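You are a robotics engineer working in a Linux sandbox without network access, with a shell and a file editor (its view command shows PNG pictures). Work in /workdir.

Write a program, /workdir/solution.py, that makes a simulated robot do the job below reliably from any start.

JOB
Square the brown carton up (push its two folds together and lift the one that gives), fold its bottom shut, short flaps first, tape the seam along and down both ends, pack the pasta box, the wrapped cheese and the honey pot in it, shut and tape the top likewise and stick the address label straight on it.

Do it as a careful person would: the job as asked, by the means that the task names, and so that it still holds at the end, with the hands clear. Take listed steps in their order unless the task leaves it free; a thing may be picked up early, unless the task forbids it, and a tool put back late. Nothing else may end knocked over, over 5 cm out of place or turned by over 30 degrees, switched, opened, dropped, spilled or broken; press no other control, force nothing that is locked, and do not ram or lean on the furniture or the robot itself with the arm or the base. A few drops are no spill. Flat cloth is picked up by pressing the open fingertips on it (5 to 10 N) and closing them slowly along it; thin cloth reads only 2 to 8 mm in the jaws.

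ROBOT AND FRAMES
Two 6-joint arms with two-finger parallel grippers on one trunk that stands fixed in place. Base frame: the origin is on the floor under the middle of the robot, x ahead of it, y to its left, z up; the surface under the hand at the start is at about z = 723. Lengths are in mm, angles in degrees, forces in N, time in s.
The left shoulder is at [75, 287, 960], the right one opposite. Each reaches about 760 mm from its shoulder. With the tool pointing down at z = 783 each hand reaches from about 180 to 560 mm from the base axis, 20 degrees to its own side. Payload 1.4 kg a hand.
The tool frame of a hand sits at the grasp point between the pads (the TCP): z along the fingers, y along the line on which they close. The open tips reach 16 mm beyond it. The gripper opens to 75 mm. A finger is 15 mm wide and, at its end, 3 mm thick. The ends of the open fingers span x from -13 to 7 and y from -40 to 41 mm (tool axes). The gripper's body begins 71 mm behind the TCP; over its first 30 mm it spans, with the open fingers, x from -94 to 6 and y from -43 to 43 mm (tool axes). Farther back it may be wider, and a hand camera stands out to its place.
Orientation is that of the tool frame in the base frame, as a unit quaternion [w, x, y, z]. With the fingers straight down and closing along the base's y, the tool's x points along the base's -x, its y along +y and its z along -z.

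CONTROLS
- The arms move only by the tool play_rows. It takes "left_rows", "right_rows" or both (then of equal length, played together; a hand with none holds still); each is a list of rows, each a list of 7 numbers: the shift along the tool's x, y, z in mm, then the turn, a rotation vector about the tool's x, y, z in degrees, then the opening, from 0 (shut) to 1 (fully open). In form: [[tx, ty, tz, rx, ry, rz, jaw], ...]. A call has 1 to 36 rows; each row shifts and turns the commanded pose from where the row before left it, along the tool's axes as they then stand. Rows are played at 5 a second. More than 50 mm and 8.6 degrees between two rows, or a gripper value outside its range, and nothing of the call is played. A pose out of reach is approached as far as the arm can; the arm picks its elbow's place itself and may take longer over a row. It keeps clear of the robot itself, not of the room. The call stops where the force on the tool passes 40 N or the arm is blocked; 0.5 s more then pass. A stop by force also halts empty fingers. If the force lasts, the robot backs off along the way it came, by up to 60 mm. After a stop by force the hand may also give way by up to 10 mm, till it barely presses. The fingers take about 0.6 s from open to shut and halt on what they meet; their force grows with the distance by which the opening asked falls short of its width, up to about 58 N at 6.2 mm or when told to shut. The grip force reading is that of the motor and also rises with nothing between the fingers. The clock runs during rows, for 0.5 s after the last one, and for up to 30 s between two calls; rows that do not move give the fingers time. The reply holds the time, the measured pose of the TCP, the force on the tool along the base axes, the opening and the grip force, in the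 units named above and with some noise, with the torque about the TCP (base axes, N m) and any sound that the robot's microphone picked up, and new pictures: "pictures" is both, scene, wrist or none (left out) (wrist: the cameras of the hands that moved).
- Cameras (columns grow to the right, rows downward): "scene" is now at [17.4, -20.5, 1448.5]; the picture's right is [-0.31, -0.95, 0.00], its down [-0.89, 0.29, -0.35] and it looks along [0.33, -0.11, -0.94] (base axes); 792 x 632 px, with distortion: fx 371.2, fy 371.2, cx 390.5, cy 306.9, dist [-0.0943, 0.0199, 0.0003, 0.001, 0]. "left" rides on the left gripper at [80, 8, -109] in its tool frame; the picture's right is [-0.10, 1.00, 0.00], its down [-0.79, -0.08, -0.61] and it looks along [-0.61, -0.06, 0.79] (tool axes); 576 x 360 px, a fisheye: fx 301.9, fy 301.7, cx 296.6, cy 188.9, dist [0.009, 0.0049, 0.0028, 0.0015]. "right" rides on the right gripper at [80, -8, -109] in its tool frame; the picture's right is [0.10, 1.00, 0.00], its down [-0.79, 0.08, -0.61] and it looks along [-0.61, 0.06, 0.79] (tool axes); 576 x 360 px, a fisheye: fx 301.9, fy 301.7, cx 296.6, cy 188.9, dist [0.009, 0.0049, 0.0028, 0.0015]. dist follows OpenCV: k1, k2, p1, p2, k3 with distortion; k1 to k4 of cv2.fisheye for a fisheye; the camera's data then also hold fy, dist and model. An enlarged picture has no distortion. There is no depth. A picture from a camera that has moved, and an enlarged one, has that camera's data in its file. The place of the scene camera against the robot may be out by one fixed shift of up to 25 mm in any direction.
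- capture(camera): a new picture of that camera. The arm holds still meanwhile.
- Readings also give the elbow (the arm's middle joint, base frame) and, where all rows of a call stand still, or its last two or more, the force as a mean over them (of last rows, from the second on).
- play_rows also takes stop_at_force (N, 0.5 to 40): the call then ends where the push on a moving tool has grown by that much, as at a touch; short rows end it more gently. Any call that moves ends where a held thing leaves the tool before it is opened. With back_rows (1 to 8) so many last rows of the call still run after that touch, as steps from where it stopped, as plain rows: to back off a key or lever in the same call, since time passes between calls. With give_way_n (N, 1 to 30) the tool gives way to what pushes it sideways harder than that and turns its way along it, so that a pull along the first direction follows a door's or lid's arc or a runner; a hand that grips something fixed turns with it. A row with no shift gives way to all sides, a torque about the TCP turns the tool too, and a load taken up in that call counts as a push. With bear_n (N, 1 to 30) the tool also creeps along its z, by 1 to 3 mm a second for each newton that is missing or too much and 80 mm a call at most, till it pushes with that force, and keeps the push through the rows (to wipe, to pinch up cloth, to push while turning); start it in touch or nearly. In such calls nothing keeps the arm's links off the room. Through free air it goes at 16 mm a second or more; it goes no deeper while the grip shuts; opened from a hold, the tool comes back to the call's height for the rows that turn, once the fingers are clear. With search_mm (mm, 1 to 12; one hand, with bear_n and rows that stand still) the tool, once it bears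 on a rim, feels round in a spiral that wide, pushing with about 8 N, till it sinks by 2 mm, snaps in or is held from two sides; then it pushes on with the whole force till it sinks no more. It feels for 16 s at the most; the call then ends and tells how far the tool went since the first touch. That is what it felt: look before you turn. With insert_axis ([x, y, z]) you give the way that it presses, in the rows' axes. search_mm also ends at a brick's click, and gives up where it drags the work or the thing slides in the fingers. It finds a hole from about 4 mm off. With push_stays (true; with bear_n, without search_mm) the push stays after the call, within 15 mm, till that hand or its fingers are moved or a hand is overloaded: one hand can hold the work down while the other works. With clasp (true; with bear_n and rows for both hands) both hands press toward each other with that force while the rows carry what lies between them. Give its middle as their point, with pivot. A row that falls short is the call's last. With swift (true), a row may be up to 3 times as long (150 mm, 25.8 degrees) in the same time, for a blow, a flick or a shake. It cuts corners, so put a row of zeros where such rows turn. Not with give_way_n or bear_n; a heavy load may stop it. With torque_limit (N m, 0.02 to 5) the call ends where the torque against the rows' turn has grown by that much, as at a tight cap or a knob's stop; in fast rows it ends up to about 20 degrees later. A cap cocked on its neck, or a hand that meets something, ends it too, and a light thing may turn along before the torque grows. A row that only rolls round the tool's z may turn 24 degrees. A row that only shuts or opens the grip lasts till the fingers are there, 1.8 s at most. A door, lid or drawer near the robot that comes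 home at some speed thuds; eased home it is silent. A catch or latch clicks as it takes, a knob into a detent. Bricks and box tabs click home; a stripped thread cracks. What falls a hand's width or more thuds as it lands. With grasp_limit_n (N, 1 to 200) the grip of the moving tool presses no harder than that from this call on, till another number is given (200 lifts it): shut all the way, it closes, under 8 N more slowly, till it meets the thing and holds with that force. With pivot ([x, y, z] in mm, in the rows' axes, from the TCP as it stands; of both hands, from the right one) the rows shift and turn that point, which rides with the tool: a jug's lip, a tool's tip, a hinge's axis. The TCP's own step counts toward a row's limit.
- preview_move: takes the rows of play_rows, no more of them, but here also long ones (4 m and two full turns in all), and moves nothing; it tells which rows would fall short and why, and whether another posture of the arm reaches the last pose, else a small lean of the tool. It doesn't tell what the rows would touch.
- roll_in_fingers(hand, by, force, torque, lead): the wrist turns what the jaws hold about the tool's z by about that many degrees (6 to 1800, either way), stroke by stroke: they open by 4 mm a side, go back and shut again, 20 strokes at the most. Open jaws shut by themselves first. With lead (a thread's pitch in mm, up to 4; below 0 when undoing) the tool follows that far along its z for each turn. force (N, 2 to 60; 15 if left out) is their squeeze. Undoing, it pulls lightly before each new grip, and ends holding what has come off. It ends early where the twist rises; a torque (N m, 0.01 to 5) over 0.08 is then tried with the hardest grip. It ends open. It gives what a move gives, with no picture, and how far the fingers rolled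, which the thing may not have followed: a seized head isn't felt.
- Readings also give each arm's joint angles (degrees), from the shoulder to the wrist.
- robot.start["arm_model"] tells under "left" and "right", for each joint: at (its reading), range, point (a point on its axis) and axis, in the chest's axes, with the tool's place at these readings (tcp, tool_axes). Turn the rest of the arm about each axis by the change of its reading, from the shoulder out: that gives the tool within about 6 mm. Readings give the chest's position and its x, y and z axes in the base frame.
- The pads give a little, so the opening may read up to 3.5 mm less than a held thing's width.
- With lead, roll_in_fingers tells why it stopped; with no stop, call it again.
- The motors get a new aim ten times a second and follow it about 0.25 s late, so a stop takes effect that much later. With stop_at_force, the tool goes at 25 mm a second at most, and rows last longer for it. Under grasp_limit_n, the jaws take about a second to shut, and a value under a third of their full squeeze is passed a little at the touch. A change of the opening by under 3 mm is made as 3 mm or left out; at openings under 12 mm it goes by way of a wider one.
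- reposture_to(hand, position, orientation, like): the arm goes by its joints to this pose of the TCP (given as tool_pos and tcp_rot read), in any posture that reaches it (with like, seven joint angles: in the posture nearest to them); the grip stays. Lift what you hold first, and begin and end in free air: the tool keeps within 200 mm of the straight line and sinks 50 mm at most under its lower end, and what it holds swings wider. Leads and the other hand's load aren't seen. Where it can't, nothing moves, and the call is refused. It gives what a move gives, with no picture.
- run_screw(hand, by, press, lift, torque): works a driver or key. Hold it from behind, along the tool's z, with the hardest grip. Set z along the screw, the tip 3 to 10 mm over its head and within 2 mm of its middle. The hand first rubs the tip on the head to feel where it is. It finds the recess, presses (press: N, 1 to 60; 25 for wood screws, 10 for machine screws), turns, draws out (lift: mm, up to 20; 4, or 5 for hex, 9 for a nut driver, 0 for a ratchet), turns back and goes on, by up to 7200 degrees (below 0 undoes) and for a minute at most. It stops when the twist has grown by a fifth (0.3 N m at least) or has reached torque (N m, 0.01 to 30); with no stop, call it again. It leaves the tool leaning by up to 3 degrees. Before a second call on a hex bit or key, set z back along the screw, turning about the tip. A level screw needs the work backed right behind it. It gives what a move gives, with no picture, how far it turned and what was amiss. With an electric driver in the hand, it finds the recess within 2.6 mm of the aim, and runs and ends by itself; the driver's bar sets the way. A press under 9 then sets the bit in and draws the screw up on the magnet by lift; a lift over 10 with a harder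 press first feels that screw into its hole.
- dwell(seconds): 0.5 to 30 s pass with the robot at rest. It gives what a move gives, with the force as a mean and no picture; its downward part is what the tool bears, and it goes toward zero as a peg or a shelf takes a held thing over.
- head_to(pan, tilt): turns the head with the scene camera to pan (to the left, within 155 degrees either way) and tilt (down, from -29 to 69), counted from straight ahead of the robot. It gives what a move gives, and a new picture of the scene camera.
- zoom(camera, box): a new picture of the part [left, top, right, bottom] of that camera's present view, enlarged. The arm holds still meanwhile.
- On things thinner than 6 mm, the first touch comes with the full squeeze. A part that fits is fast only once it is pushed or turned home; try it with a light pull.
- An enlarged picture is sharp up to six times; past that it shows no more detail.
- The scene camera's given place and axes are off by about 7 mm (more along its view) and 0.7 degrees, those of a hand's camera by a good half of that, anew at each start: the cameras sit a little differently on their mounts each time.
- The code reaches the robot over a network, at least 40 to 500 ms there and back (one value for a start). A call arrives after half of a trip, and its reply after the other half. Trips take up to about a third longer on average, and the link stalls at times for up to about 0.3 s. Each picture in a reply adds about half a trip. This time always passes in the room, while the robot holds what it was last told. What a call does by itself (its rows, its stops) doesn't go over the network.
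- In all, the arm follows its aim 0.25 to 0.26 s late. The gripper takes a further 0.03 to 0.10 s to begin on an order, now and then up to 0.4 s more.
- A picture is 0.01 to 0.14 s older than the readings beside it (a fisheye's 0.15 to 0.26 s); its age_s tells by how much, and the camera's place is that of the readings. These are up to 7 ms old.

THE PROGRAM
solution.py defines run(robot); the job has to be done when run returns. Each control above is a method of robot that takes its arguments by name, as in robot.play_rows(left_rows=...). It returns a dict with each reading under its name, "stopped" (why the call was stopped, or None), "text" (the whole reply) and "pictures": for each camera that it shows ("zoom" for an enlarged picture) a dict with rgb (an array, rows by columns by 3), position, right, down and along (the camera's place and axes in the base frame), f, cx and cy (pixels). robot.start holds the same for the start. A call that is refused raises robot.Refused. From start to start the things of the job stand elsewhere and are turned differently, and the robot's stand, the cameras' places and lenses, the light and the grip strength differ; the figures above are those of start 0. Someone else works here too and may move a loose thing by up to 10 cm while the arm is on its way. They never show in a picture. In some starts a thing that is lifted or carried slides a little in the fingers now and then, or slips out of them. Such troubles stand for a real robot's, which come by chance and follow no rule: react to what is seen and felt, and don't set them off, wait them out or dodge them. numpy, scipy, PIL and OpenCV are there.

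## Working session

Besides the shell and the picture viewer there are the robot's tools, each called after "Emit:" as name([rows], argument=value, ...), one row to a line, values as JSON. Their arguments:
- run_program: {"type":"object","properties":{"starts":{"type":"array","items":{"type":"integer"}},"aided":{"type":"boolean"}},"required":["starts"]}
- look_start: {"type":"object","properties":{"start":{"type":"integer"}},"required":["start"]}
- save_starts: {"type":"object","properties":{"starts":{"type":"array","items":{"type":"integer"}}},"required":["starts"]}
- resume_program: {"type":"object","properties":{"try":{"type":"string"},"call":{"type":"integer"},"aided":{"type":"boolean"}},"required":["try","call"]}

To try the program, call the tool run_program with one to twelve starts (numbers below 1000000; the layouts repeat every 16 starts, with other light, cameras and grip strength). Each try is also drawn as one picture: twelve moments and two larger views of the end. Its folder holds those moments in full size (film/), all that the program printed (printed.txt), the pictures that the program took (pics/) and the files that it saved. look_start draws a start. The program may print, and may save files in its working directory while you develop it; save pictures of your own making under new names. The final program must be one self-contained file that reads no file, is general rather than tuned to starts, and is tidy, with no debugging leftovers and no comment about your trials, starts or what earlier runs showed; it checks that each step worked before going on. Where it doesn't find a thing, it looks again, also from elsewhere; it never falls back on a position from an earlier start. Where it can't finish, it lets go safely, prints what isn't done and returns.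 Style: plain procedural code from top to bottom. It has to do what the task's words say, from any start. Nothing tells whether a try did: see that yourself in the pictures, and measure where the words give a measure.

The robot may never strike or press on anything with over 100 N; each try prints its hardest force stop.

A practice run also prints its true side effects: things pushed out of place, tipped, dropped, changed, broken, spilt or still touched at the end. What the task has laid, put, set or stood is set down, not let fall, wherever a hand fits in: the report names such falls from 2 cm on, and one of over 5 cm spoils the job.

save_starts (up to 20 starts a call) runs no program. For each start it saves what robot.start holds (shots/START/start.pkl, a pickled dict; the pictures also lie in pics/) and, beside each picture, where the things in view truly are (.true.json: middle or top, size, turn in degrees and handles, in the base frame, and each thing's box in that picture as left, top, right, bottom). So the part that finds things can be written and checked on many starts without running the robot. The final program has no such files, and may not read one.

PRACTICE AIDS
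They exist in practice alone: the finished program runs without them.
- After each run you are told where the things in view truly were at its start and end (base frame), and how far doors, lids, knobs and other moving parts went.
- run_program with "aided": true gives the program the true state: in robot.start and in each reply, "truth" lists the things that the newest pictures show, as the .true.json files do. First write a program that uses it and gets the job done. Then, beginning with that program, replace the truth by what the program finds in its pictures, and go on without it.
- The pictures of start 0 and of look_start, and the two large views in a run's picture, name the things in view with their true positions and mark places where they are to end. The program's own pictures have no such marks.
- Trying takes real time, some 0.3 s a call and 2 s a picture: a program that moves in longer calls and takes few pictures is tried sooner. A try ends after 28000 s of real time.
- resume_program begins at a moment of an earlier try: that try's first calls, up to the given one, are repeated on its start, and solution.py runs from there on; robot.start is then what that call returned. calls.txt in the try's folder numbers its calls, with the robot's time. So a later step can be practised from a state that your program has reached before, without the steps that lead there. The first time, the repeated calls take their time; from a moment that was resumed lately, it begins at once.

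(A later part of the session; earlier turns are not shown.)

View /workdir/pics/m.png

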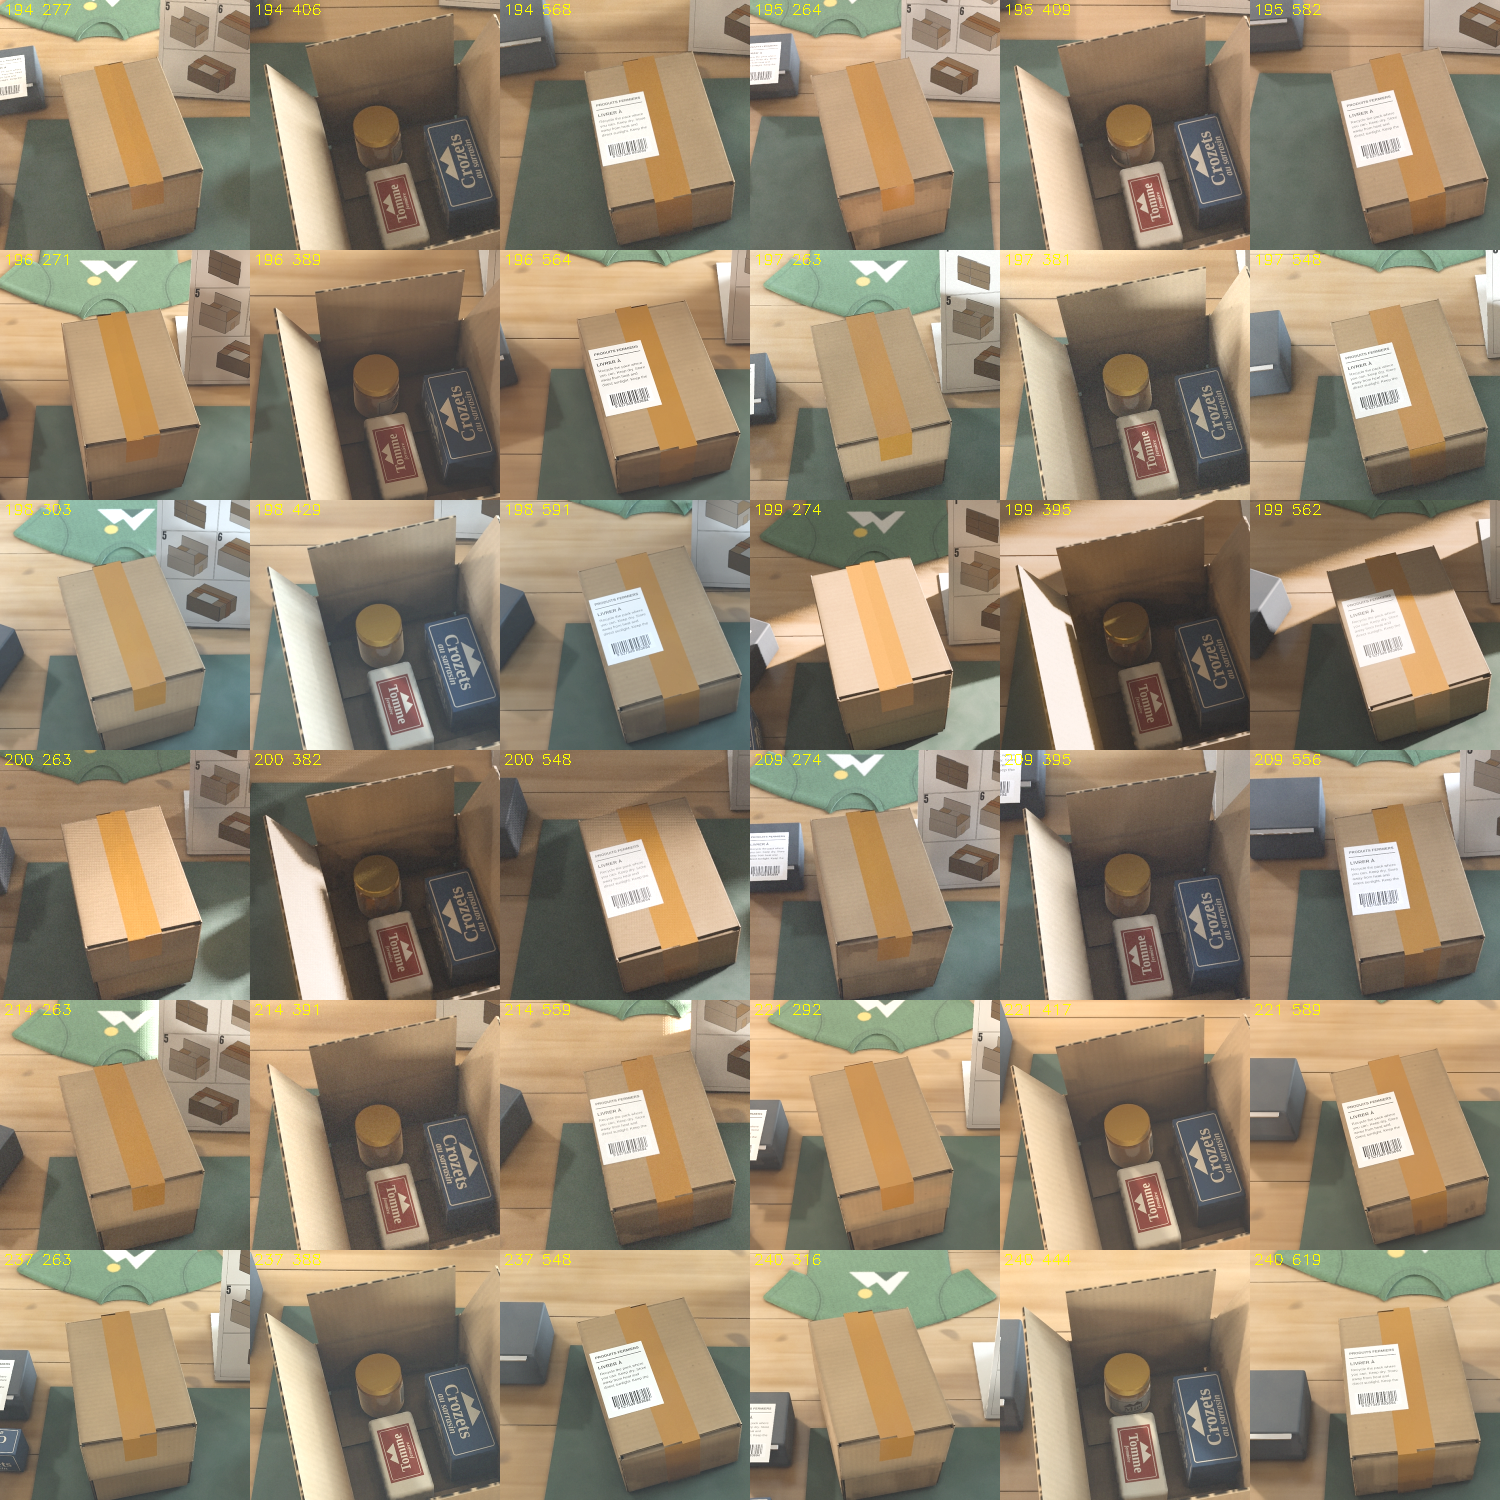

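Emit:
run_program(starts=[201,202,203,204,206,207,217,218,219,220,222,223])

```text
start 201: the program ran to its end; ended at 1403 s after 510 calls; force stops 0; side effects: none; picture: runs/140_start201/film.png
truly, at the start (base frame, mm): brown carton middle [466.0, 163.0, 725.0], turned -81.0 degrees; pasta box middle [534.0, 461.0, 750.0], turned 21.0 degrees; brown carton inside top [422.0, 156.0, 806.0], turned -81.0 degrees; wrapped cheese middle [392.0, 469.0, 740.0], turned 20.0 degrees; honey pot middle [387.0, -392.0, 751.0], turned -165.0 degrees; address label middle [647.0, 389.0, 795.0], turned -94.0 degrees; brown carton back bottom flap middle [401.0, -10.0, 734.0], turned to 0.0 degrees (shut 90.0, open 0.0); brown carton front bottom flap middle [376.0, 148.0, 725.0], turned to 0.0 degrees (shut 90.0, open 0.0); brown carton back wall middle [492.0, 5.0, 734.0], turned to 178.0 degrees (shut 90.0, open 0.0); brown carton left bottom flap middle [373.0, 188.0, 731.0], turned to 0.0 degrees (shut 90.0, open 0.0); brown carton left wall middle [459.0, 202.0, 731.0], turned to 2.0 degrees (shut 90.0, open 0.0); brown carton back top flap middle [582.0, 20.0, 734.0], turned to 0.0 degrees (shut 90.0, open 0.0); red tape gun middle [528.0, -228.0, 749.0], turned 1.0 degrees; brown carton front top flap middle [556.0, 178.0, 725.0], turned to 0.0 degrees (shut 90.0, open 0.0); brown carton left top flap middle [546.0, 217.0, 731.0], turned to 0.0 degrees (shut 90.0, open 0.0)
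truly, at the end (base frame, mm): brown carton middle [493.0, 139.0, 775.0], turned 17.0 degrees; wrapped cheese middle [509.0, 80.0, 750.0], turned 17.0 degrees; address label middle [505.0, 98.0, 828.0], turned -74.0 degrees; label feeder middle [673.0, 388.0, 757.0], turned -94.0 degrees; red tape gun middle [528.0, -230.0, 749.0], turned 0.0 degrees
truly, parts that move: brown carton back bottom flap turns from 90 (shut) to 0 (open) degrees: 0 at the start, -5 to 90.8 on the way, 90 at the end; brown carton front bottom flap turns from 90 (shut) to 0 (open) degrees: 0 at the start, 0 to 90.9 on the way, 90 at the end; brown carton back wall turns from 90 (shut) to 0 (open) degrees: 178 at the start, 45 to 178 on the way, 90.9 at the end; brown carton left bottom flap turns from 90 (shut) to 0 (open) degrees: 0 at the start, 0 to 160.2 on the way, 89.7 at the end; brown carton left wall turns from 90 (shut) to 0 (open) degrees: 2 at the start, 2 to 135 on the way, 89.1 at the end; brown carton back top flap turns from 90 (shut) to 0 (open) degrees: 0 at the start, -50.3 to 90.3 on the way, 90.1 at the end; brown carton front top flap turns from 90 (shut) to 0 (open) degrees: 0 at the start, -53 to 90.7 on the way, 90.3 at the end; brown carton left top flap turns from 90 (shut) to 0 (open) degrees: 0 at the start, -4.5 to 163 on the way, 99.5 at the end
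The carton is packed, taped and labelled.

start 202: the program ran to its end; ended at 1302 s after 501 calls; force stops 0; side effects: none; picture: runs/140_start202/film.png
truly, at the start (base frame, mm): pasta box middle [517.0, 396.0, 750.0], turned 133.0 degrees; brown carton inside top [407.0, 114.0, 806.0], turned -91.0 degrees; wrapped cheese middle [321.0, 364.0, 740.0], turned 144.0 degrees; honey pot middle [398.0, -456.0, 751.0], turned 46.0 degrees; address label middle [665.0, 279.0, 795.0], turned -112.0 degrees; brown carton back bottom flap middle [356.0, -45.0, 734.0], turned to 0.0 degrees (shut 90.0, open 0.0); brown carton back wall middle [448.0, -47.0, 734.0], turned to 178.0 degrees (shut 90.0, open 0.0); brown carton front bottom flap middle [360.0, 115.0, 725.0], turned to 0.0 degrees (shut 90.0, open 0.0); brown carton left bottom flap middle [365.0, 155.0, 731.0], turned to 0.0 degrees (shut 90.0, open 0.0); brown carton left wall middle [452.0, 153.0, 731.0], turned to 2.0 degrees (shut 90.0, open 0.0); brown carton back top flap middle [539.0, -50.0, 734.0], turned to 0.0 degrees (shut 90.0, open 0.0); brown carton front top flap middle [543.0, 110.0, 725.0], turned to 0.0 degrees (shut 90.0, open 0.0); brown carton left top flap middle [540.0, 150.0, 731.0], turned to 0.0 degrees (shut 90.0, open 0.0); red tape gun middle [443.0, -330.0, 749.0], turned 4.0 degrees
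truly, at the end (base frame, mm): brown carton middle [496.0, 138.0, 775.0], turned 14.0 degrees; wrapped cheese middle [512.0, 78.0, 750.0], turned -166.0 degrees; address label middle [511.0, 99.0, 828.0], turned -76.0 degrees; red tape gun middle [443.0, -331.0, 749.0], turned 3.0 degrees
truly, parts that move: brown carton back bottom flap turns from 90 (shut) to 0 (open) degrees: 0 at the start, -5.8 to 90.6 on the way, 90 at the end; brown carton back wall turns from 90 (shut) to 0 (open) degrees: 178 at the start, 45 to 178 on the way, 92.4 at the end; brown carton front bottom flap turns from 90 (shut) to 0 (open) degrees: 0 at the start, 0 to 90.6 on the way, 90 at the end; brown carton left bottom flap turns from 90 (shut) to 0 (open) degrees: 0 at the start, 0 to 162.2 on the way, 89.7 at the end; brown carton left wall turns from 90 (shut) to 0 (open) degrees: 2 at the start, 2 to 135 on the way, 87.6 at the end; brown carton back top flap turns from 90 (shut) to 0 (open) degrees: 0 at the start, -48.2 to 90.3 on the way, 90.1 at the end; brown carton front top flap turns from 90 (shut) to 0 (open) degrees: 0 at the start, -51.8 to 90.5 on the way, 90.3 at the end; brown carton left top flap turns from 90 (shut) to 0 (open) degrees: 0 at the start, -1.4 to 165.1 on the way, 100.6 at the end
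The carton is packed, taped and labelled.

start 203: the program ran to its end; ended at 1437 s after 523 calls; force stops 0; side effects: none; picture: runs/140_start203/film.png
truly, at the start (base frame, mm): brown carton middle [423.0, 155.0, 725.0], turned -75.0 degrees; pasta box middle [380.0, 426.0, 750.0], turned 135.0 degrees; brown carton inside top [380.0, 144.0, 806.0], turned -75.0 degrees; wrapped cheese middle [404.0, 553.0, 740.0], turned 29.0 degrees; honey pot middle [355.0, -373.0, 751.0], turned -99.0 degrees; address label middle [521.0, 421.0, 795.0], turned -115.0 degrees; brown carton back bottom flap middle [376.0, -23.0, 734.0], turned to 0.0 degrees (shut 90.0, open 0.0); brown carton front bottom flap middle [334.0, 131.0, 725.0], turned to 0.0 degrees (shut 90.0, open 0.0); brown carton left bottom flap middle [328.0, 171.0, 731.0], turned to 0.0 degrees (shut 90.0, open 0.0); brown carton back wall middle [464.0, 1.0, 734.0], turned to 178.0 degrees (shut 90.0, open 0.0); label feeder middle [545.0, 410.0, 757.0], turned -115.0 degrees; brown carton left wall middle [412.0, 194.0, 731.0], turned to 2.0 degrees (shut 90.0, open 0.0); red tape gun middle [400.0, -229.0, 749.0], turned 3.0 degrees; brown carton back top flap middle [552.0, 24.0, 734.0], turned to 0.0 degrees (shut 90.0, open 0.0); brown carton left top flap middle [497.0, 216.0, 731.0], turned to 0.0 degrees (shut 90.0, open 0.0); brown carton front top flap middle [511.0, 179.0, 725.0], turned to 0.0 degrees (shut 90.0, open 0.0)
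truly, at the end (base frame, mm): brown carton middle [488.0, 139.0, 775.0], turned 18.0 degrees; wrapped cheese middle [501.0, 79.0, 750.0], turned 17.0 degrees; address label middle [499.0, 101.0, 828.0], turned -71.0 degrees; label feeder middle [545.0, 410.0, 757.0], turned -115.0 degrees; red tape gun middle [405.0, -229.0, 749.0], turned 3.0 degrees
truly, parts that move: brown carton back bottom flap turns from 90 (shut) to 0 (open) degrees: 0 at the start, -5.4 to 90.9 on the way, 90 at the end; brown carton front bottom flap turns from 90 (shut) to 0 (open) degrees: 0 at the start, 0 to 90.9 on the way, 90 at the end; brown carton left bottom flap turns from 90 (shut) to 0 (open) degrees: 0 at the start, 0 to 161.9 on the way, 89.7 at the end; brown carton back wall turns from 90 (shut) to 0 (open) degrees: 178 at the start, 45 to 178 on the way, 90 at the end; brown carton left wall turns from 90 (shut) to 0 (open) degrees: 2 at the start, 2 to 135 on the way, 90 at the end; brown carton back top flap turns from 90 (shut) to 0 (open) degrees: 0 at the start, -50.2 to 90.3 on the way, 90.1 at the end; brown carton left top flap turns from 90 (shut) to 0 (open) degrees: 0 at the start, -5 to 164 on the way, 100 at the end; brown carton front top flap turns from 90 (shut) to 0 (open) degrees: 0 at the start, -53.4 to 90.6 on the way, 90.3 at the end
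The carton is packed, taped and labelled.

start 204: the program ran to its end; ended at 1525 s after 514 calls; force stops 0; side effects: none; picture: runs/140_start204/film.png
truly, at the start (base frame, mm): pasta box middle [507.0, 426.0, 750.0], turned 89.0 degrees; brown carton inside top [406.0, 65.0, 806.0], turned -87.0 degrees; wrapped cheese middle [390.0, 324.0, 740.0], turned -136.0 degrees; honey pot middle [480.0, -476.0, 751.0], turned -87.0 degrees; address label middle [664.0, 313.0, 795.0], turned -95.0 degrees; brown carton back bottom flap middle [368.0, -97.0, 734.0], turned to 0.0 degrees (shut 90.0, open 0.0); brown carton front bottom flap middle [359.0, 62.0, 725.0], turned to 0.0 degrees (shut 90.0, open 0.0); brown carton left bottom flap middle [361.0, 102.0, 731.0], turned to 0.0 degrees (shut 90.0, open 0.0); brown carton back wall middle [459.0, -92.0, 734.0], turned to 178.0 degrees (shut 90.0, open 0.0); brown carton left wall middle [448.0, 107.0, 731.0], turned to 2.0 degrees (shut 90.0, open 0.0); brown carton back top flap middle [550.0, -88.0, 734.0], turned to 0.0 degrees (shut 90.0, open 0.0); brown carton front top flap middle [541.0, 72.0, 725.0], turned to 0.0 degrees (shut 90.0, open 0.0); brown carton left top flap middle [535.0, 112.0, 731.0], turned to 0.0 degrees (shut 90.0, open 0.0); red tape gun middle [489.0, -322.0, 749.0], turned 0.0 degrees
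truly, at the end (base frame, mm): brown carton middle [485.0, 128.0, 775.0], turned 14.0 degrees; wrapped cheese middle [497.0, 67.0, 750.0], turned -166.0 degrees; address label middle [494.0, 86.0, 828.0], turned -78.0 degrees; red tape gun middle [498.0, -322.0, 749.0], turned -1.0 degrees
truly, parts that move: brown carton back bottom flap turns from 90 (shut) to 0 (open) degrees: 0 at the start, -4.8 to 91 on the way, 90 at the end; brown carton front bottom flap turns from 90 (shut) to 0 (open) degrees: 0 at the start, 0 to 91 on the way, 90 at the end; brown carton left bottom flap turns from 90 (shut) to 0 (open) degrees: 0 at the start, 0 to 162.3 on the way, 89.7 at the end; brown carton back wall turns from 90 (shut) to 0 (open) degrees: 178 at the start, 45 to 178 on the way, 90.7 at the end; brown carton left wall turns from 90 (shut) to 0 (open) degrees: 2 at the start, 2 to 135 on the way, 89.3 at the end; brown carton back top flap turns from 90 (shut) to 0 (open) degrees: 0 at the start, -50.7 to 90.4 on the way, 90.2 at the end; brown carton front top flap turns from 90 (shut) to 0 (open) degrees: 0 at the start, -53.5 to 90.9 on the way, 90.3 at the end; brown carton left top flap turns from 90 (shut) to 0 (open) degrees: 0 at the start, -3.8 to 166 on the way, 101.3 at the end
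The carton is packed, taped and labelled.

start 206: the program ran to its end; ended at 1424 s after 548 calls; force stops 0; side effects: none; picture: runs/140_start206/film.png
truly, at the start (base frame, mm): brown carton middle [405.0, 65.0, 725.0], turned -90.0 degrees; pasta box middle [424.0, 338.0, 750.0], turned 160.0 degrees; brown carton inside top [360.0, 65.0, 806.0], turned -90.0 degrees; wrapped cheese middle [283.0, 407.0, 740.0], turned 38.0 degrees; honey pot middle [325.0, -448.0, 751.0], turned -25.0 degrees; address label middle [530.0, 300.0, 795.0], turned -90.0 degrees; brown carton back bottom flap middle [314.0, -95.0, 734.0], turned to 0.0 degrees (shut 90.0, open 0.0); brown carton front bottom flap middle [314.0, 65.0, 725.0], turned to 0.0 degrees (shut 90.0, open 0.0); brown carton left bottom flap middle [318.0, 105.0, 731.0], turned to 0.0 degrees (shut 90.0, open 0.0); brown carton back wall middle [405.0, -95.0, 734.0], turned to 178.0 degrees (shut 90.0, open 0.0); brown carton left wall middle [405.0, 105.0, 731.0], turned to 2.0 degrees (shut 90.0, open 0.0); label feeder middle [556.0, 300.0, 757.0], turned -90.0 degrees; brown carton back top flap middle [496.0, -95.0, 734.0], turned to 0.0 degrees (shut 90.0, open 0.0); brown carton front top flap middle [496.0, 65.0, 725.0], turned to 0.0 degrees (shut 90.0, open 0.0); brown carton left top flap middle [492.0, 105.0, 731.0], turned to 0.0 degrees (shut 90.0, open 0.0); red tape gun middle [408.0, -320.0, 749.0], turned 0.0 degrees
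truly, at the end (base frame, mm): brown carton middle [488.0, 138.0, 775.0], turned 18.0 degrees; wrapped cheese middle [501.0, 78.0, 750.0], turned 18.0 degrees; address label middle [500.0, 98.0, 828.0], turned -72.0 degrees; red tape gun middle [415.0, -322.0, 749.0], turned -1.0 degrees; label feeder middle [556.0, 300.0, 757.0], turned -90.0 degrees
truly, parts that move: brown carton back bottom flap turns from 90 (shut) to 0 (open) degrees: 0 at the start, -5.3 to 90.7 on the way, 90 at the end; brown carton front bottom flap turns from 90 (shut) to 0 (open) degrees: 0 at the start, 0 to 90.8 on the way, 90 at the end; brown carton left bottom flap turns from 90 (shut) to 0 (open) degrees: 0 at the start, -1.7 to 162.6 on the way, 89.7 at the end; brown carton back wall turns from 90 (shut) to 0 (open) degrees: 178 at the start, 45 to 178 on the way, 88.8 at the end; brown carton left wall turns from 90 (shut) to 0 (open) degrees: 2 at the start, 2 to 135 on the way, 91.2 at the end; brown carton back top flap turns from 90 (shut) to 0 (open) degrees: 0 at the start, -52.3 to 90.3 on the way, 90.2 at the end; brown carton front top flap turns from 90 (shut) to 0 (open) degrees: 0 at the start, -50 to 90.5 on the way, 90.3 at the end; brown carton left top flap turns from 90 (shut) to 0 (open) degrees: 0 at the start, -5.1 to 161.9 on the way, 98.7 at the end
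The carton is packed, taped and labelled.

start 207: the program ran to its end; ended at 1398 s after 513 calls; force stops 0; side effects: none; picture: runs/140_start207/film.png
truly, at the start (base frame, mm): brown carton middle [434.0, 109.0, 725.0], turned -98.0 degrees; pasta box middle [294.0, 333.0, 750.0], turned 56.0 degrees; brown carton inside top [389.0, 115.0, 806.0], turned -98.0 degrees; wrapped cheese middle [317.0, 467.0, 740.0], turned -90.0 degrees; honey pot middle [435.0, -445.0, 751.0], turned 113.0 degrees; address label middle [511.0, 359.0, 795.0], turned -82.0 degrees; brown carton back bottom flap middle [322.0, -37.0, 734.0], turned to 0.0 degrees (shut 90.0, open 0.0); brown carton back wall middle [412.0, -49.0, 734.0], turned to 178.0 degrees (shut 90.0, open 0.0); label feeder middle [537.0, 363.0, 757.0], turned -82.0 degrees; brown carton front bottom flap middle [343.0, 121.0, 725.0], turned to 0.0 degrees (shut 90.0, open 0.0); brown carton left bottom flap middle [352.0, 160.0, 731.0], turned to 0.0 degrees (shut 90.0, open 0.0); brown carton back top flap middle [503.0, -62.0, 734.0], turned to 0.0 degrees (shut 90.0, open 0.0); brown carton left wall middle [439.0, 149.0, 731.0], turned to 2.0 degrees (shut 90.0, open 0.0); brown carton front top flap middle [524.0, 97.0, 725.0], turned to 0.0 degrees (shut 90.0, open 0.0); red tape gun middle [429.0, -296.0, 749.0], turned -1.0 degrees; brown carton left top flap middle [526.0, 137.0, 731.0], turned to 0.0 degrees (shut 90.0, open 0.0)
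truly, at the end (base frame, mm): brown carton middle [487.0, 137.0, 775.0], turned 17.0 degrees; wrapped cheese middle [500.0, 77.0, 750.0], turned -163.0 degrees; honey pot middle [434.0, -448.0, 751.0], turned 114.0 degrees; address label middle [501.0, 97.0, 828.0], turned -73.0 degrees; label feeder middle [537.0, 363.0, 757.0], turned -82.0 degrees; red tape gun middle [432.0, -298.0, 749.0], turned -1.0 degrees
truly, parts that move: brown carton back bottom flap turns from 90 (shut) to 0 (open) degrees: 0 at the start, -5.5 to 90.9 on the way, 90 at the end; brown carton back wall turns from 90 (shut) to 0 (open) degrees: 178 at the start, 45.6 to 178 on the way, 90.6 at the end; brown carton front bottom flap turns from 90 (shut) to 0 (open) degrees: 0 at the start, -0.2 to 90.8 on the way, 90 at the end; brown carton left bottom flap turns from 90 (shut) to 0 (open) degrees: 0 at the start, 0 to 159 on the way, 89.7 at the end; brown carton back top flap turns from 90 (shut) to 0 (open) degrees: 0 at the start, -49.4 to 90.3 on the way, 90.1 at the end; brown carton left wall turns from 90 (shut) to 0 (open) degrees: 2 at the start, 2 to 134.4 on the way, 89.4 at the end; brown carton front top flap turns from 90 (shut) to 0 (open) degrees: 0 at the start, -50.4 to 90.6 on the way, 90.3 at the end; brown carton left top flap turns from 90 (shut) to 0 (open) degrees: 0 at the start, -5.6 to 166.4 on the way, 101.5 at the end
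Trouble while packing it: the right hand has lost its hold.
Not done: standing the honey pot upright in it.

start 217: the program ran to its end; ended at 1291 s after 498 calls; force stops 0; side effects: none; picture: runs/140_start217/film.png
truly, at the start (base frame, mm): brown carton middle [466.0, 163.0, 725.0], turned -81.0 degrees; pasta box middle [534.0, 461.0, 750.0], turned 21.0 degrees; brown carton inside top [422.0, 156.0, 806.0], turned -81.0 degrees; wrapped cheese middle [392.0, 469.0, 740.0], turned 20.0 degrees; honey pot middle [387.0, -392.0, 751.0], turned -165.0 degrees; address label middle [647.0, 389.0, 795.0], turned -94.0 degrees; brown carton back bottom flap middle [401.0, -10.0, 734.0], turned to 0.0 degrees (shut 90.0, open 0.0); brown carton front bottom flap middle [376.0, 148.0, 725.0], turned to 0.0 degrees (shut 90.0, open 0.0); brown carton left bottom flap middle [373.0, 188.0, 731.0], turned to 0.0 degrees (shut 90.0, open 0.0); brown carton back wall middle [492.0, 5.0, 734.0], turned to 178.0 degrees (shut 90.0, open 0.0); brown carton left wall middle [459.0, 202.0, 731.0], turned to 2.0 degrees (shut 90.0, open 0.0); brown carton left top flap middle [546.0, 217.0, 731.0], turned to 0.0 degrees (shut 90.0, open 0.0); brown carton back top flap middle [582.0, 20.0, 734.0], turned to 0.0 degrees (shut 90.0, open 0.0); brown carton front top flap middle [556.0, 178.0, 725.0], turned to 0.0 degrees (shut 90.0, open 0.0); red tape gun middle [528.0, -228.0, 749.0], turned 1.0 degrees; label feeder middle [673.0, 388.0, 757.0], turned -94.0 degrees
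truly, at the end (base frame, mm): brown carton middle [493.0, 136.0, 775.0], turned 18.0 degrees; wrapped cheese middle [508.0, 76.0, 750.0], turned 18.0 degrees; address label middle [509.0, 95.0, 828.0], turned -72.0 degrees; label feeder middle [673.0, 388.0, 757.0], turned -94.0 degrees; red tape gun middle [526.0, -229.0, 749.0], turned 1.0 degrees
truly, parts that move: brown carton back bottom flap turns from 90 (shut) to 0 (open) degrees: 0 at the start, -4.9 to 90.8 on the way, 90 at the end; brown carton front bottom flap turns from 90 (shut) to 0 (open) degrees: 0 at the start, 0 to 90.7 on the way, 90 at the end; brown carton left bottom flap turns from 90 (shut) to 0 (open) degrees: 0 at the start, 0 to 161.3 on the way, 89.7 at the end; brown carton back wall turns from 90 (shut) to 0 (open) degrees: 178 at the start, 45 to 178 on the way, 88.7 at the end; brown carton left wall turns from 90 (shut) to 0 (open) degrees: 2 at the start, 2 to 135 on the way, 91.3 at the end; brown carton left top flap turns from 90 (shut) to 0 (open) degrees: 0 at the start, -2.6 to 161.9 on the way, 98.7 at the end; brown carton back top flap turns from 90 (shut) to 0 (open) degrees: 0 at the start, -49.8 to 90.3 on the way, 90.1 at the end; brown carton front top flap turns from 90 (shut) to 0 (open) degrees: 0 at the start, -52.7 to 90.6 on the way, 90.3 at the end
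The carton is packed, taped and labelled.

start 218: the program ran to its end; ended at 1619 s after 533 calls; force stops 0; side effects: none; picture: runs/140_start218/film.png
truly, at the start (base frame, mm): pasta box middle [517.0, 396.0, 750.0], turned 133.0 degrees; brown carton inside top [407.0, 114.0, 806.0], turned -91.0 degrees; wrapped cheese middle [321.0, 364.0, 740.0], turned 144.0 degrees; honey pot middle [398.0, -456.0, 751.0], turned 46.0 degrees; address label middle [665.0, 279.0, 795.0], turned -112.0 degrees; brown carton back bottom flap middle [356.0, -45.0, 734.0], turned to 0.0 degrees (shut 90.0, open 0.0); brown carton left bottom flap middle [365.0, 155.0, 731.0], turned to 0.0 degrees (shut 90.0, open 0.0); brown carton back wall middle [448.0, -47.0, 734.0], turned to 178.0 degrees (shut 90.0, open 0.0); brown carton front bottom flap middle [360.0, 115.0, 725.0], turned to 0.0 degrees (shut 90.0, open 0.0); brown carton left wall middle [452.0, 153.0, 731.0], turned to 2.0 degrees (shut 90.0, open 0.0); brown carton left top flap middle [540.0, 150.0, 731.0], turned to 0.0 degrees (shut 90.0, open 0.0); brown carton back top flap middle [539.0, -50.0, 734.0], turned to 0.0 degrees (shut 90.0, open 0.0); brown carton front top flap middle [543.0, 110.0, 725.0], turned to 0.0 degrees (shut 90.0, open 0.0); red tape gun middle [443.0, -330.0, 749.0], turned 4.0 degrees; label feeder middle [689.0, 269.0, 757.0], turned -112.0 degrees
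truly, at the end (base frame, mm): brown carton middle [485.0, 138.0, 775.0], turned 19.0 degrees; wrapped cheese middle [502.0, 80.0, 750.0], turned -162.0 degrees; address label middle [497.0, 96.0, 828.0], turned -72.0 degrees; red tape gun middle [436.0, -332.0, 749.0], turned 4.0 degrees
truly, parts that move: brown carton back bottom flap turns from 90 (shut) to 0 (open) degrees: 0 at the start, -5.3 to 90.7 on the way, 90 at the end; brown carton left bottom flap turns from 90 (shut) to 0 (open) degrees: 0 at the start, 0 to 161.4 on the way, 89.7 at the end; brown carton back wall turns from 90 (shut) to 0 (open) degrees: 178 at the start, 45 to 178 on the way, 89.2 at the end; brown carton front bottom flap turns from 90 (shut) to 0 (open) degrees: 0 at the start, 0 to 90.8 on the way, 90 at the end; brown carton left wall turns from 90 (shut) to 0 (open) degrees: 2 at the start, 2 to 135 on the way, 90.8 at the end; brown carton left top flap turns from 90 (shut) to 0 (open) degrees: 0 at the start, -1.5 to 164.4 on the way, 100.4 at the end; brown carton back top flap turns from 90 (shut) to 0 (open) degrees: 0 at the start, -51.2 to 90.3 on the way, 90.1 at the end; brown carton front top flap turns from 90 (shut) to 0 (open) degrees: 0 at the start, -52.1 to 90.5 on the way, 90.3 at the end
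Trouble while taping its top: the right hand has lost its hold.
The carton is packed, taped and labelled.

start 219: the program ran to its end; ended at 1470 s after 543 calls; force stops 0; side effects: none; picture: runs/140_start219/film.png
truly, at the start (base frame, mm): brown carton middle [423.0, 155.0, 725.0], turned -75.0 degrees; pasta box middle [380.0, 426.0, 750.0], turned 135.0 degrees; brown carton inside top [380.0, 144.0, 806.0], turned -75.0 degrees; wrapped cheese middle [404.0, 553.0, 740.0], turned 29.0 degrees; honey pot middle [355.0, -373.0, 751.0], turned -99.0 degrees; address label middle [521.0, 421.0, 795.0], turned -115.0 degrees; brown carton back bottom flap middle [376.0, -23.0, 734.0], turned to 0.0 degrees (shut 90.0, open 0.0); brown carton front bottom flap middle [334.0, 131.0, 725.0], turned to 0.0 degrees (shut 90.0, open 0.0); brown carton left bottom flap middle [328.0, 171.0, 731.0], turned to 0.0 degrees (shut 90.0, open 0.0); brown carton back wall middle [464.0, 1.0, 734.0], turned to 178.0 degrees (shut 90.0, open 0.0); brown carton left wall middle [412.0, 194.0, 731.0], turned to 2.0 degrees (shut 90.0, open 0.0); red tape gun middle [400.0, -229.0, 749.0], turned 3.0 degrees; brown carton back top flap middle [552.0, 24.0, 734.0], turned to 0.0 degrees (shut 90.0, open 0.0); brown carton front top flap middle [511.0, 179.0, 725.0], turned to 0.0 degrees (shut 90.0, open 0.0); brown carton left top flap middle [497.0, 216.0, 731.0], turned to 0.0 degrees (shut 90.0, open 0.0)
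truly, at the end (base frame, mm): brown carton middle [487.0, 139.0, 775.0], turned 16.0 degrees; wrapped cheese middle [499.0, 81.0, 750.0], turned 16.0 degrees; address label middle [502.0, 97.0, 828.0], turned -72.0 degrees; label feeder middle [545.0, 410.0, 757.0], turned -115.0 degrees; red tape gun middle [400.0, -228.0, 749.0], turned 2.0 degrees
truly, parts that move: brown carton back bottom flap turns from 90 (shut) to 0 (open) degrees: 0 at the start, -5.6 to 90.9 on the way, 90 at the end; brown carton front bottom flap turns from 90 (shut) to 0 (open) degrees: 0 at the start, 0 to 90.9 on the way, 90 at the end; brown carton left bottom flap turns from 90 (shut) to 0 (open) degrees: 0 at the start, 0 to 161 on the way, 89.7 at the end; brown carton back wall turns from 90 (shut) to 0 (open) degrees: 178 at the start, 45 to 178 on the way, 89.9 at the end; brown carton left wall turns from 90 (shut) to 0 (open) degrees: 2 at the start, 2 to 135 on the way, 90.1 at the end; brown carton back top flap turns from 90 (shut) to 0 (open) degrees: 0 at the start, -48.7 to 90.3 on the way, 90.1 at the end; brown carton front top flap turns from 90 (shut) to 0 (open) degrees: 0 at the start, -51.8 to 90.7 on the way, 90.3 at the end; brown carton left top flap turns from 90 (shut) to 0 (open) degrees: 0 at the start, -5 to 160.6 on the way, 97.7 at the end
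Trouble while taping its top: the right hand has lost its hold.
The carton is packed, taped and labelled.

start 220: the program ran to its end; ended at 1364 s after 513 calls; force stops 0; side effects: none; picture: runs/140_start220/film.png
truly, at the start (base frame, mm): pasta box middle [507.0, 426.0, 750.0], turned 89.0 degrees; brown carton inside top [406.0, 65.0, 806.0], turned -87.0 degrees; wrapped cheese middle [390.0, 324.0, 740.0], turned -136.0 degrees; honey pot middle [480.0, -476.0, 751.0], turned -87.0 degrees; address label middle [664.0, 313.0, 795.0], turned -95.0 degrees; brown carton back bottom flap middle [368.0, -97.0, 734.0], turned to 0.0 degrees (shut 90.0, open 0.0); brown carton front bottom flap middle [359.0, 62.0, 725.0], turned to 0.0 degrees (shut 90.0, open 0.0); brown carton left bottom flap middle [361.0, 102.0, 731.0], turned to 0.0 degrees (shut 90.0, open 0.0); brown carton back wall middle [459.0, -92.0, 734.0], turned to 178.0 degrees (shut 90.0, open 0.0); brown carton left wall middle [448.0, 107.0, 731.0], turned to 2.0 degrees (shut 90.0, open 0.0); brown carton back top flap middle [550.0, -88.0, 734.0], turned to 0.0 degrees (shut 90.0, open 0.0); brown carton left top flap middle [535.0, 112.0, 731.0], turned to 0.0 degrees (shut 90.0, open 0.0); brown carton front top flap middle [541.0, 72.0, 725.0], turned to 0.0 degrees (shut 90.0, open 0.0); red tape gun middle [489.0, -322.0, 749.0], turned 0.0 degrees
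truly, at the end (base frame, mm): brown carton middle [487.0, 129.0, 775.0], turned 15.0 degrees; wrapped cheese middle [503.0, 69.0, 750.0], turned -165.0 degrees; address label middle [499.0, 88.0, 828.0], turned -75.0 degrees; red tape gun middle [490.0, -323.0, 749.0], turned -1.0 degrees
truly, parts that move: brown carton back bottom flap turns from 90 (shut) to 0 (open) degrees: 0 at the start, -5.6 to 90.7 on the way, 90 at the end; brown carton front bottom flap turns from 90 (shut) to 0 (open) degrees: 0 at the start, -2.4 to 90.8 on the way, 90 at the end; brown carton left bottom flap turns from 90 (shut) to 0 (open) degrees: 0 at the start, 0 to 162.1 on the way, 89.7 at the end; brown carton back wall turns from 90 (shut) to 0 (open) degrees: 178 at the start, 45 to 178 on the way, 91.7 at the end; brown carton left wall turns from 90 (shut) to 0 (open) degrees: 2 at the start, 2 to 135 on the way, 88.3 at the end; brown carton back top flap turns from 90 (shut) to 0 (open) degrees: 0 at the start, -48.8 to 90.3 on the way, 90.1 at the end; brown carton left top flap turns from 90 (shut) to 0 (open) degrees: 0 at the start, -2.3 to 161.9 on the way, 98.7 at the end; brown carton front top flap turns from 90 (shut) to 0 (open) degrees: 0 at the start, -51.8 to 90.6 on the way, 90.3 at the end
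The carton is packed, taped and labelled.

start 222: the program ran to its end; ended at 1439 s after 524 calls; force stops 0; side effects: none; picture: runs/140_start222/film.png
truly, at the start (base frame, mm): brown carton middle [405.0, 65.0, 725.0], turned -90.0 degrees; pasta box middle [424.0, 338.0, 750.0], turned 160.0 degrees; brown carton inside top [360.0, 65.0, 806.0], turned -90.0 degrees; wrapped cheese middle [283.0, 407.0, 740.0], turned 38.0 degrees; honey pot middle [325.0, -448.0, 751.0], turned -25.0 degrees; address label middle [530.0, 300.0, 795.0], turned -90.0 degrees; brown carton back bottom flap middle [314.0, -95.0, 734.0], turned to 0.0 degrees (shut 90.0, open 0.0); brown carton back wall middle [405.0, -95.0, 734.0], turned to 178.0 degrees (shut 90.0, open 0.0); brown carton front bottom flap middle [314.0, 65.0, 725.0], turned to 0.0 degrees (shut 90.0, open 0.0); brown carton left bottom flap middle [318.0, 105.0, 731.0], turned to 0.0 degrees (shut 90.0, open 0.0); brown carton left wall middle [405.0, 105.0, 731.0], turned to 2.0 degrees (shut 90.0, open 0.0); brown carton back top flap middle [496.0, -95.0, 734.0], turned to 0.0 degrees (shut 90.0, open 0.0); brown carton left top flap middle [492.0, 105.0, 731.0], turned to 0.0 degrees (shut 90.0, open 0.0); label feeder middle [556.0, 300.0, 757.0], turned -90.0 degrees; brown carton front top flap middle [496.0, 65.0, 725.0], turned to 0.0 degrees (shut 90.0, open 0.0); red tape gun middle [408.0, -320.0, 749.0], turned 0.0 degrees
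truly, at the end (base frame, mm): brown carton middle [506.0, 134.0, 775.0], turned 16.0 degrees; wrapped cheese middle [522.0, 73.0, 750.0], turned 16.0 degrees; address label middle [519.0, 97.0, 828.0], turned -74.0 degrees; red tape gun middle [409.0, -320.0, 749.0], turned 0.0 degrees; label feeder middle [556.0, 300.0, 757.0], turned -90.0 degrees
truly, parts that move: brown carton back bottom flap turns from 90 (shut) to 0 (open) degrees: 0 at the start, -5.6 to 90.8 on the way, 90 at the end; brown carton back wall turns from 90 (shut) to 0 (open) degrees: 178 at the start, 45 to 178 on the way, 91.5 at the end; brown carton front bottom flap turns from 90 (shut) to 0 (open) degrees: 0 at the start, 0 to 90.8 on the way, 90 at the end; brown carton left bottom flap turns from 90 (shut) to 0 (open) degrees: 0 at the start, -1 to 161.5 on the way, 89.7 at the end; brown carton left wall turns from 90 (shut) to 0 (open) degrees: 2 at the start, 2 to 135 on the way, 88.5 at the end; brown carton back top flap turns from 90 (shut) to 0 (open) degrees: 0 at the start, -48.7 to 90.3 on the way, 90.2 at the end; brown carton left top flap turns from 90 (shut) to 0 (open) degrees: 0 at the start, -5 to 162.5 on the way, 99.1 at the end; brown carton front top flap turns from 90 (shut) to 0 (open) degrees: 0 at the start, -50.5 to 90.6 on the way, 90.3 at the end
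The carton is packed, taped and labelled.

start 223: the program ran to its end; ended at 1519 s after 505 calls; force stops 0; side effects: none; picture: runs/140_start223/film.png
truly, at the start (base frame, mm): pasta box middle [294.0, 333.0, 750.0], turned 56.0 degrees; brown carton inside top [389.0, 115.0, 806.0], turned -98.0 degrees; wrapped cheese middle [317.0, 467.0, 740.0], turned -90.0 degrees; honey pot middle [435.0, -445.0, 751.0], turned 113.0 degrees; address label middle [511.0, 359.0, 795.0], turned -82.0 degrees; brown carton back bottom flap middle [322.0, -37.0, 734.0], turned to 0.0 degrees (shut 90.0, open 0.0); brown carton back wall middle [412.0, -49.0, 734.0], turned to 178.0 degrees (shut 90.0, open 0.0); brown carton front bottom flap middle [343.0, 121.0, 725.0], turned to 0.0 degrees (shut 90.0, open 0.0); brown carton left bottom flap middle [352.0, 160.0, 731.0], turned to 0.0 degrees (shut 90.0, open 0.0); brown carton back top flap middle [503.0, -62.0, 734.0], turned to 0.0 degrees (shut 90.0, open 0.0); brown carton left wall middle [439.0, 149.0, 731.0], turned to 2.0 degrees (shut 90.0, open 0.0); brown carton front top flap middle [524.0, 97.0, 725.0], turned to 0.0 degrees (shut 90.0, open 0.0); brown carton left top flap middle [526.0, 137.0, 731.0], turned to 0.0 degrees (shut 90.0, open 0.0); red tape gun middle [429.0, -296.0, 749.0], turned -1.0 degrees; label feeder middle [537.0, 363.0, 757.0], turned -82.0 degrees
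truly, at the end (base frame, mm): brown carton middle [489.0, 140.0, 775.0], turned 19.0 degrees; wrapped cheese middle [506.0, 83.0, 750.0], turned -161.0 degrees; address label middle [499.0, 101.0, 828.0], turned -70.0 degrees; red tape gun middle [427.0, -296.0, 749.0], turned -1.0 degrees; label feeder middle [537.0, 363.0, 757.0], turned -82.0 degrees
truly, parts that move: brown carton back bottom flap turns from 90 (shut) to 0 (open) degrees: 0 at the start, -4.6 to 90.6 on the way, 90 at the end; brown carton back wall turns from 90 (shut) to 0 (open) degrees: 178 at the start, 45 to 178 on the way, 88.3 at the end; brown carton front bottom flap turns from 90 (shut) to 0 (open) degrees: 0 at the start, 0 to 90.6 on the way, 90 at the end; brown carton left bottom flap turns from 90 (shut) to 0 (open) degrees: 0 at the start, 0 to 162 on the way, 89.7 at the end; brown carton back top flap turns from 90 (shut) to 0 (open) degrees: 0 at the start, -48.7 to 90.3 on the way, 90.1 at the end; brown carton left wall turns from 90 (shut) to 0 (open) degrees: 2 at the start, 2 to 135 on the way, 91.7 at the end; brown carton front top flap turns from 90 (shut) to 0 (open) degrees: 0 at the start, -49.6 to 90.5 on the way, 90.3 at the end; brown carton left top flap turns from 90 (shut) to 0 (open) degrees: 0 at the start, -1.5 to 161.4 on the way, 98.5 at the end
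The carton is packed, taped and labelled.
```

```bash
cd /workdir && cmp solution.py solution_139.py && python3 dev/ends.py 140 && cat runs/140_start207/printed.txt | tail -5; ls runs/140_start207/pics | sed -n '/3[6-9][0-9]_.*png\|4[0-1][0-9]_.*png/p' | tr '\n' ' '
```

```text
Trouble while packing it: the right hand has lost its hold.
Not done: standing the honey pot upright in it.
369_zoom.png 370_zoom.png 371_zoom.png 372_zoom.png 374_right.png 377_right.png 388_zoom.png 389_zoom.png 391_zoom.png 393_zoom.png 406_zoom.png 409_zoom.png 
```

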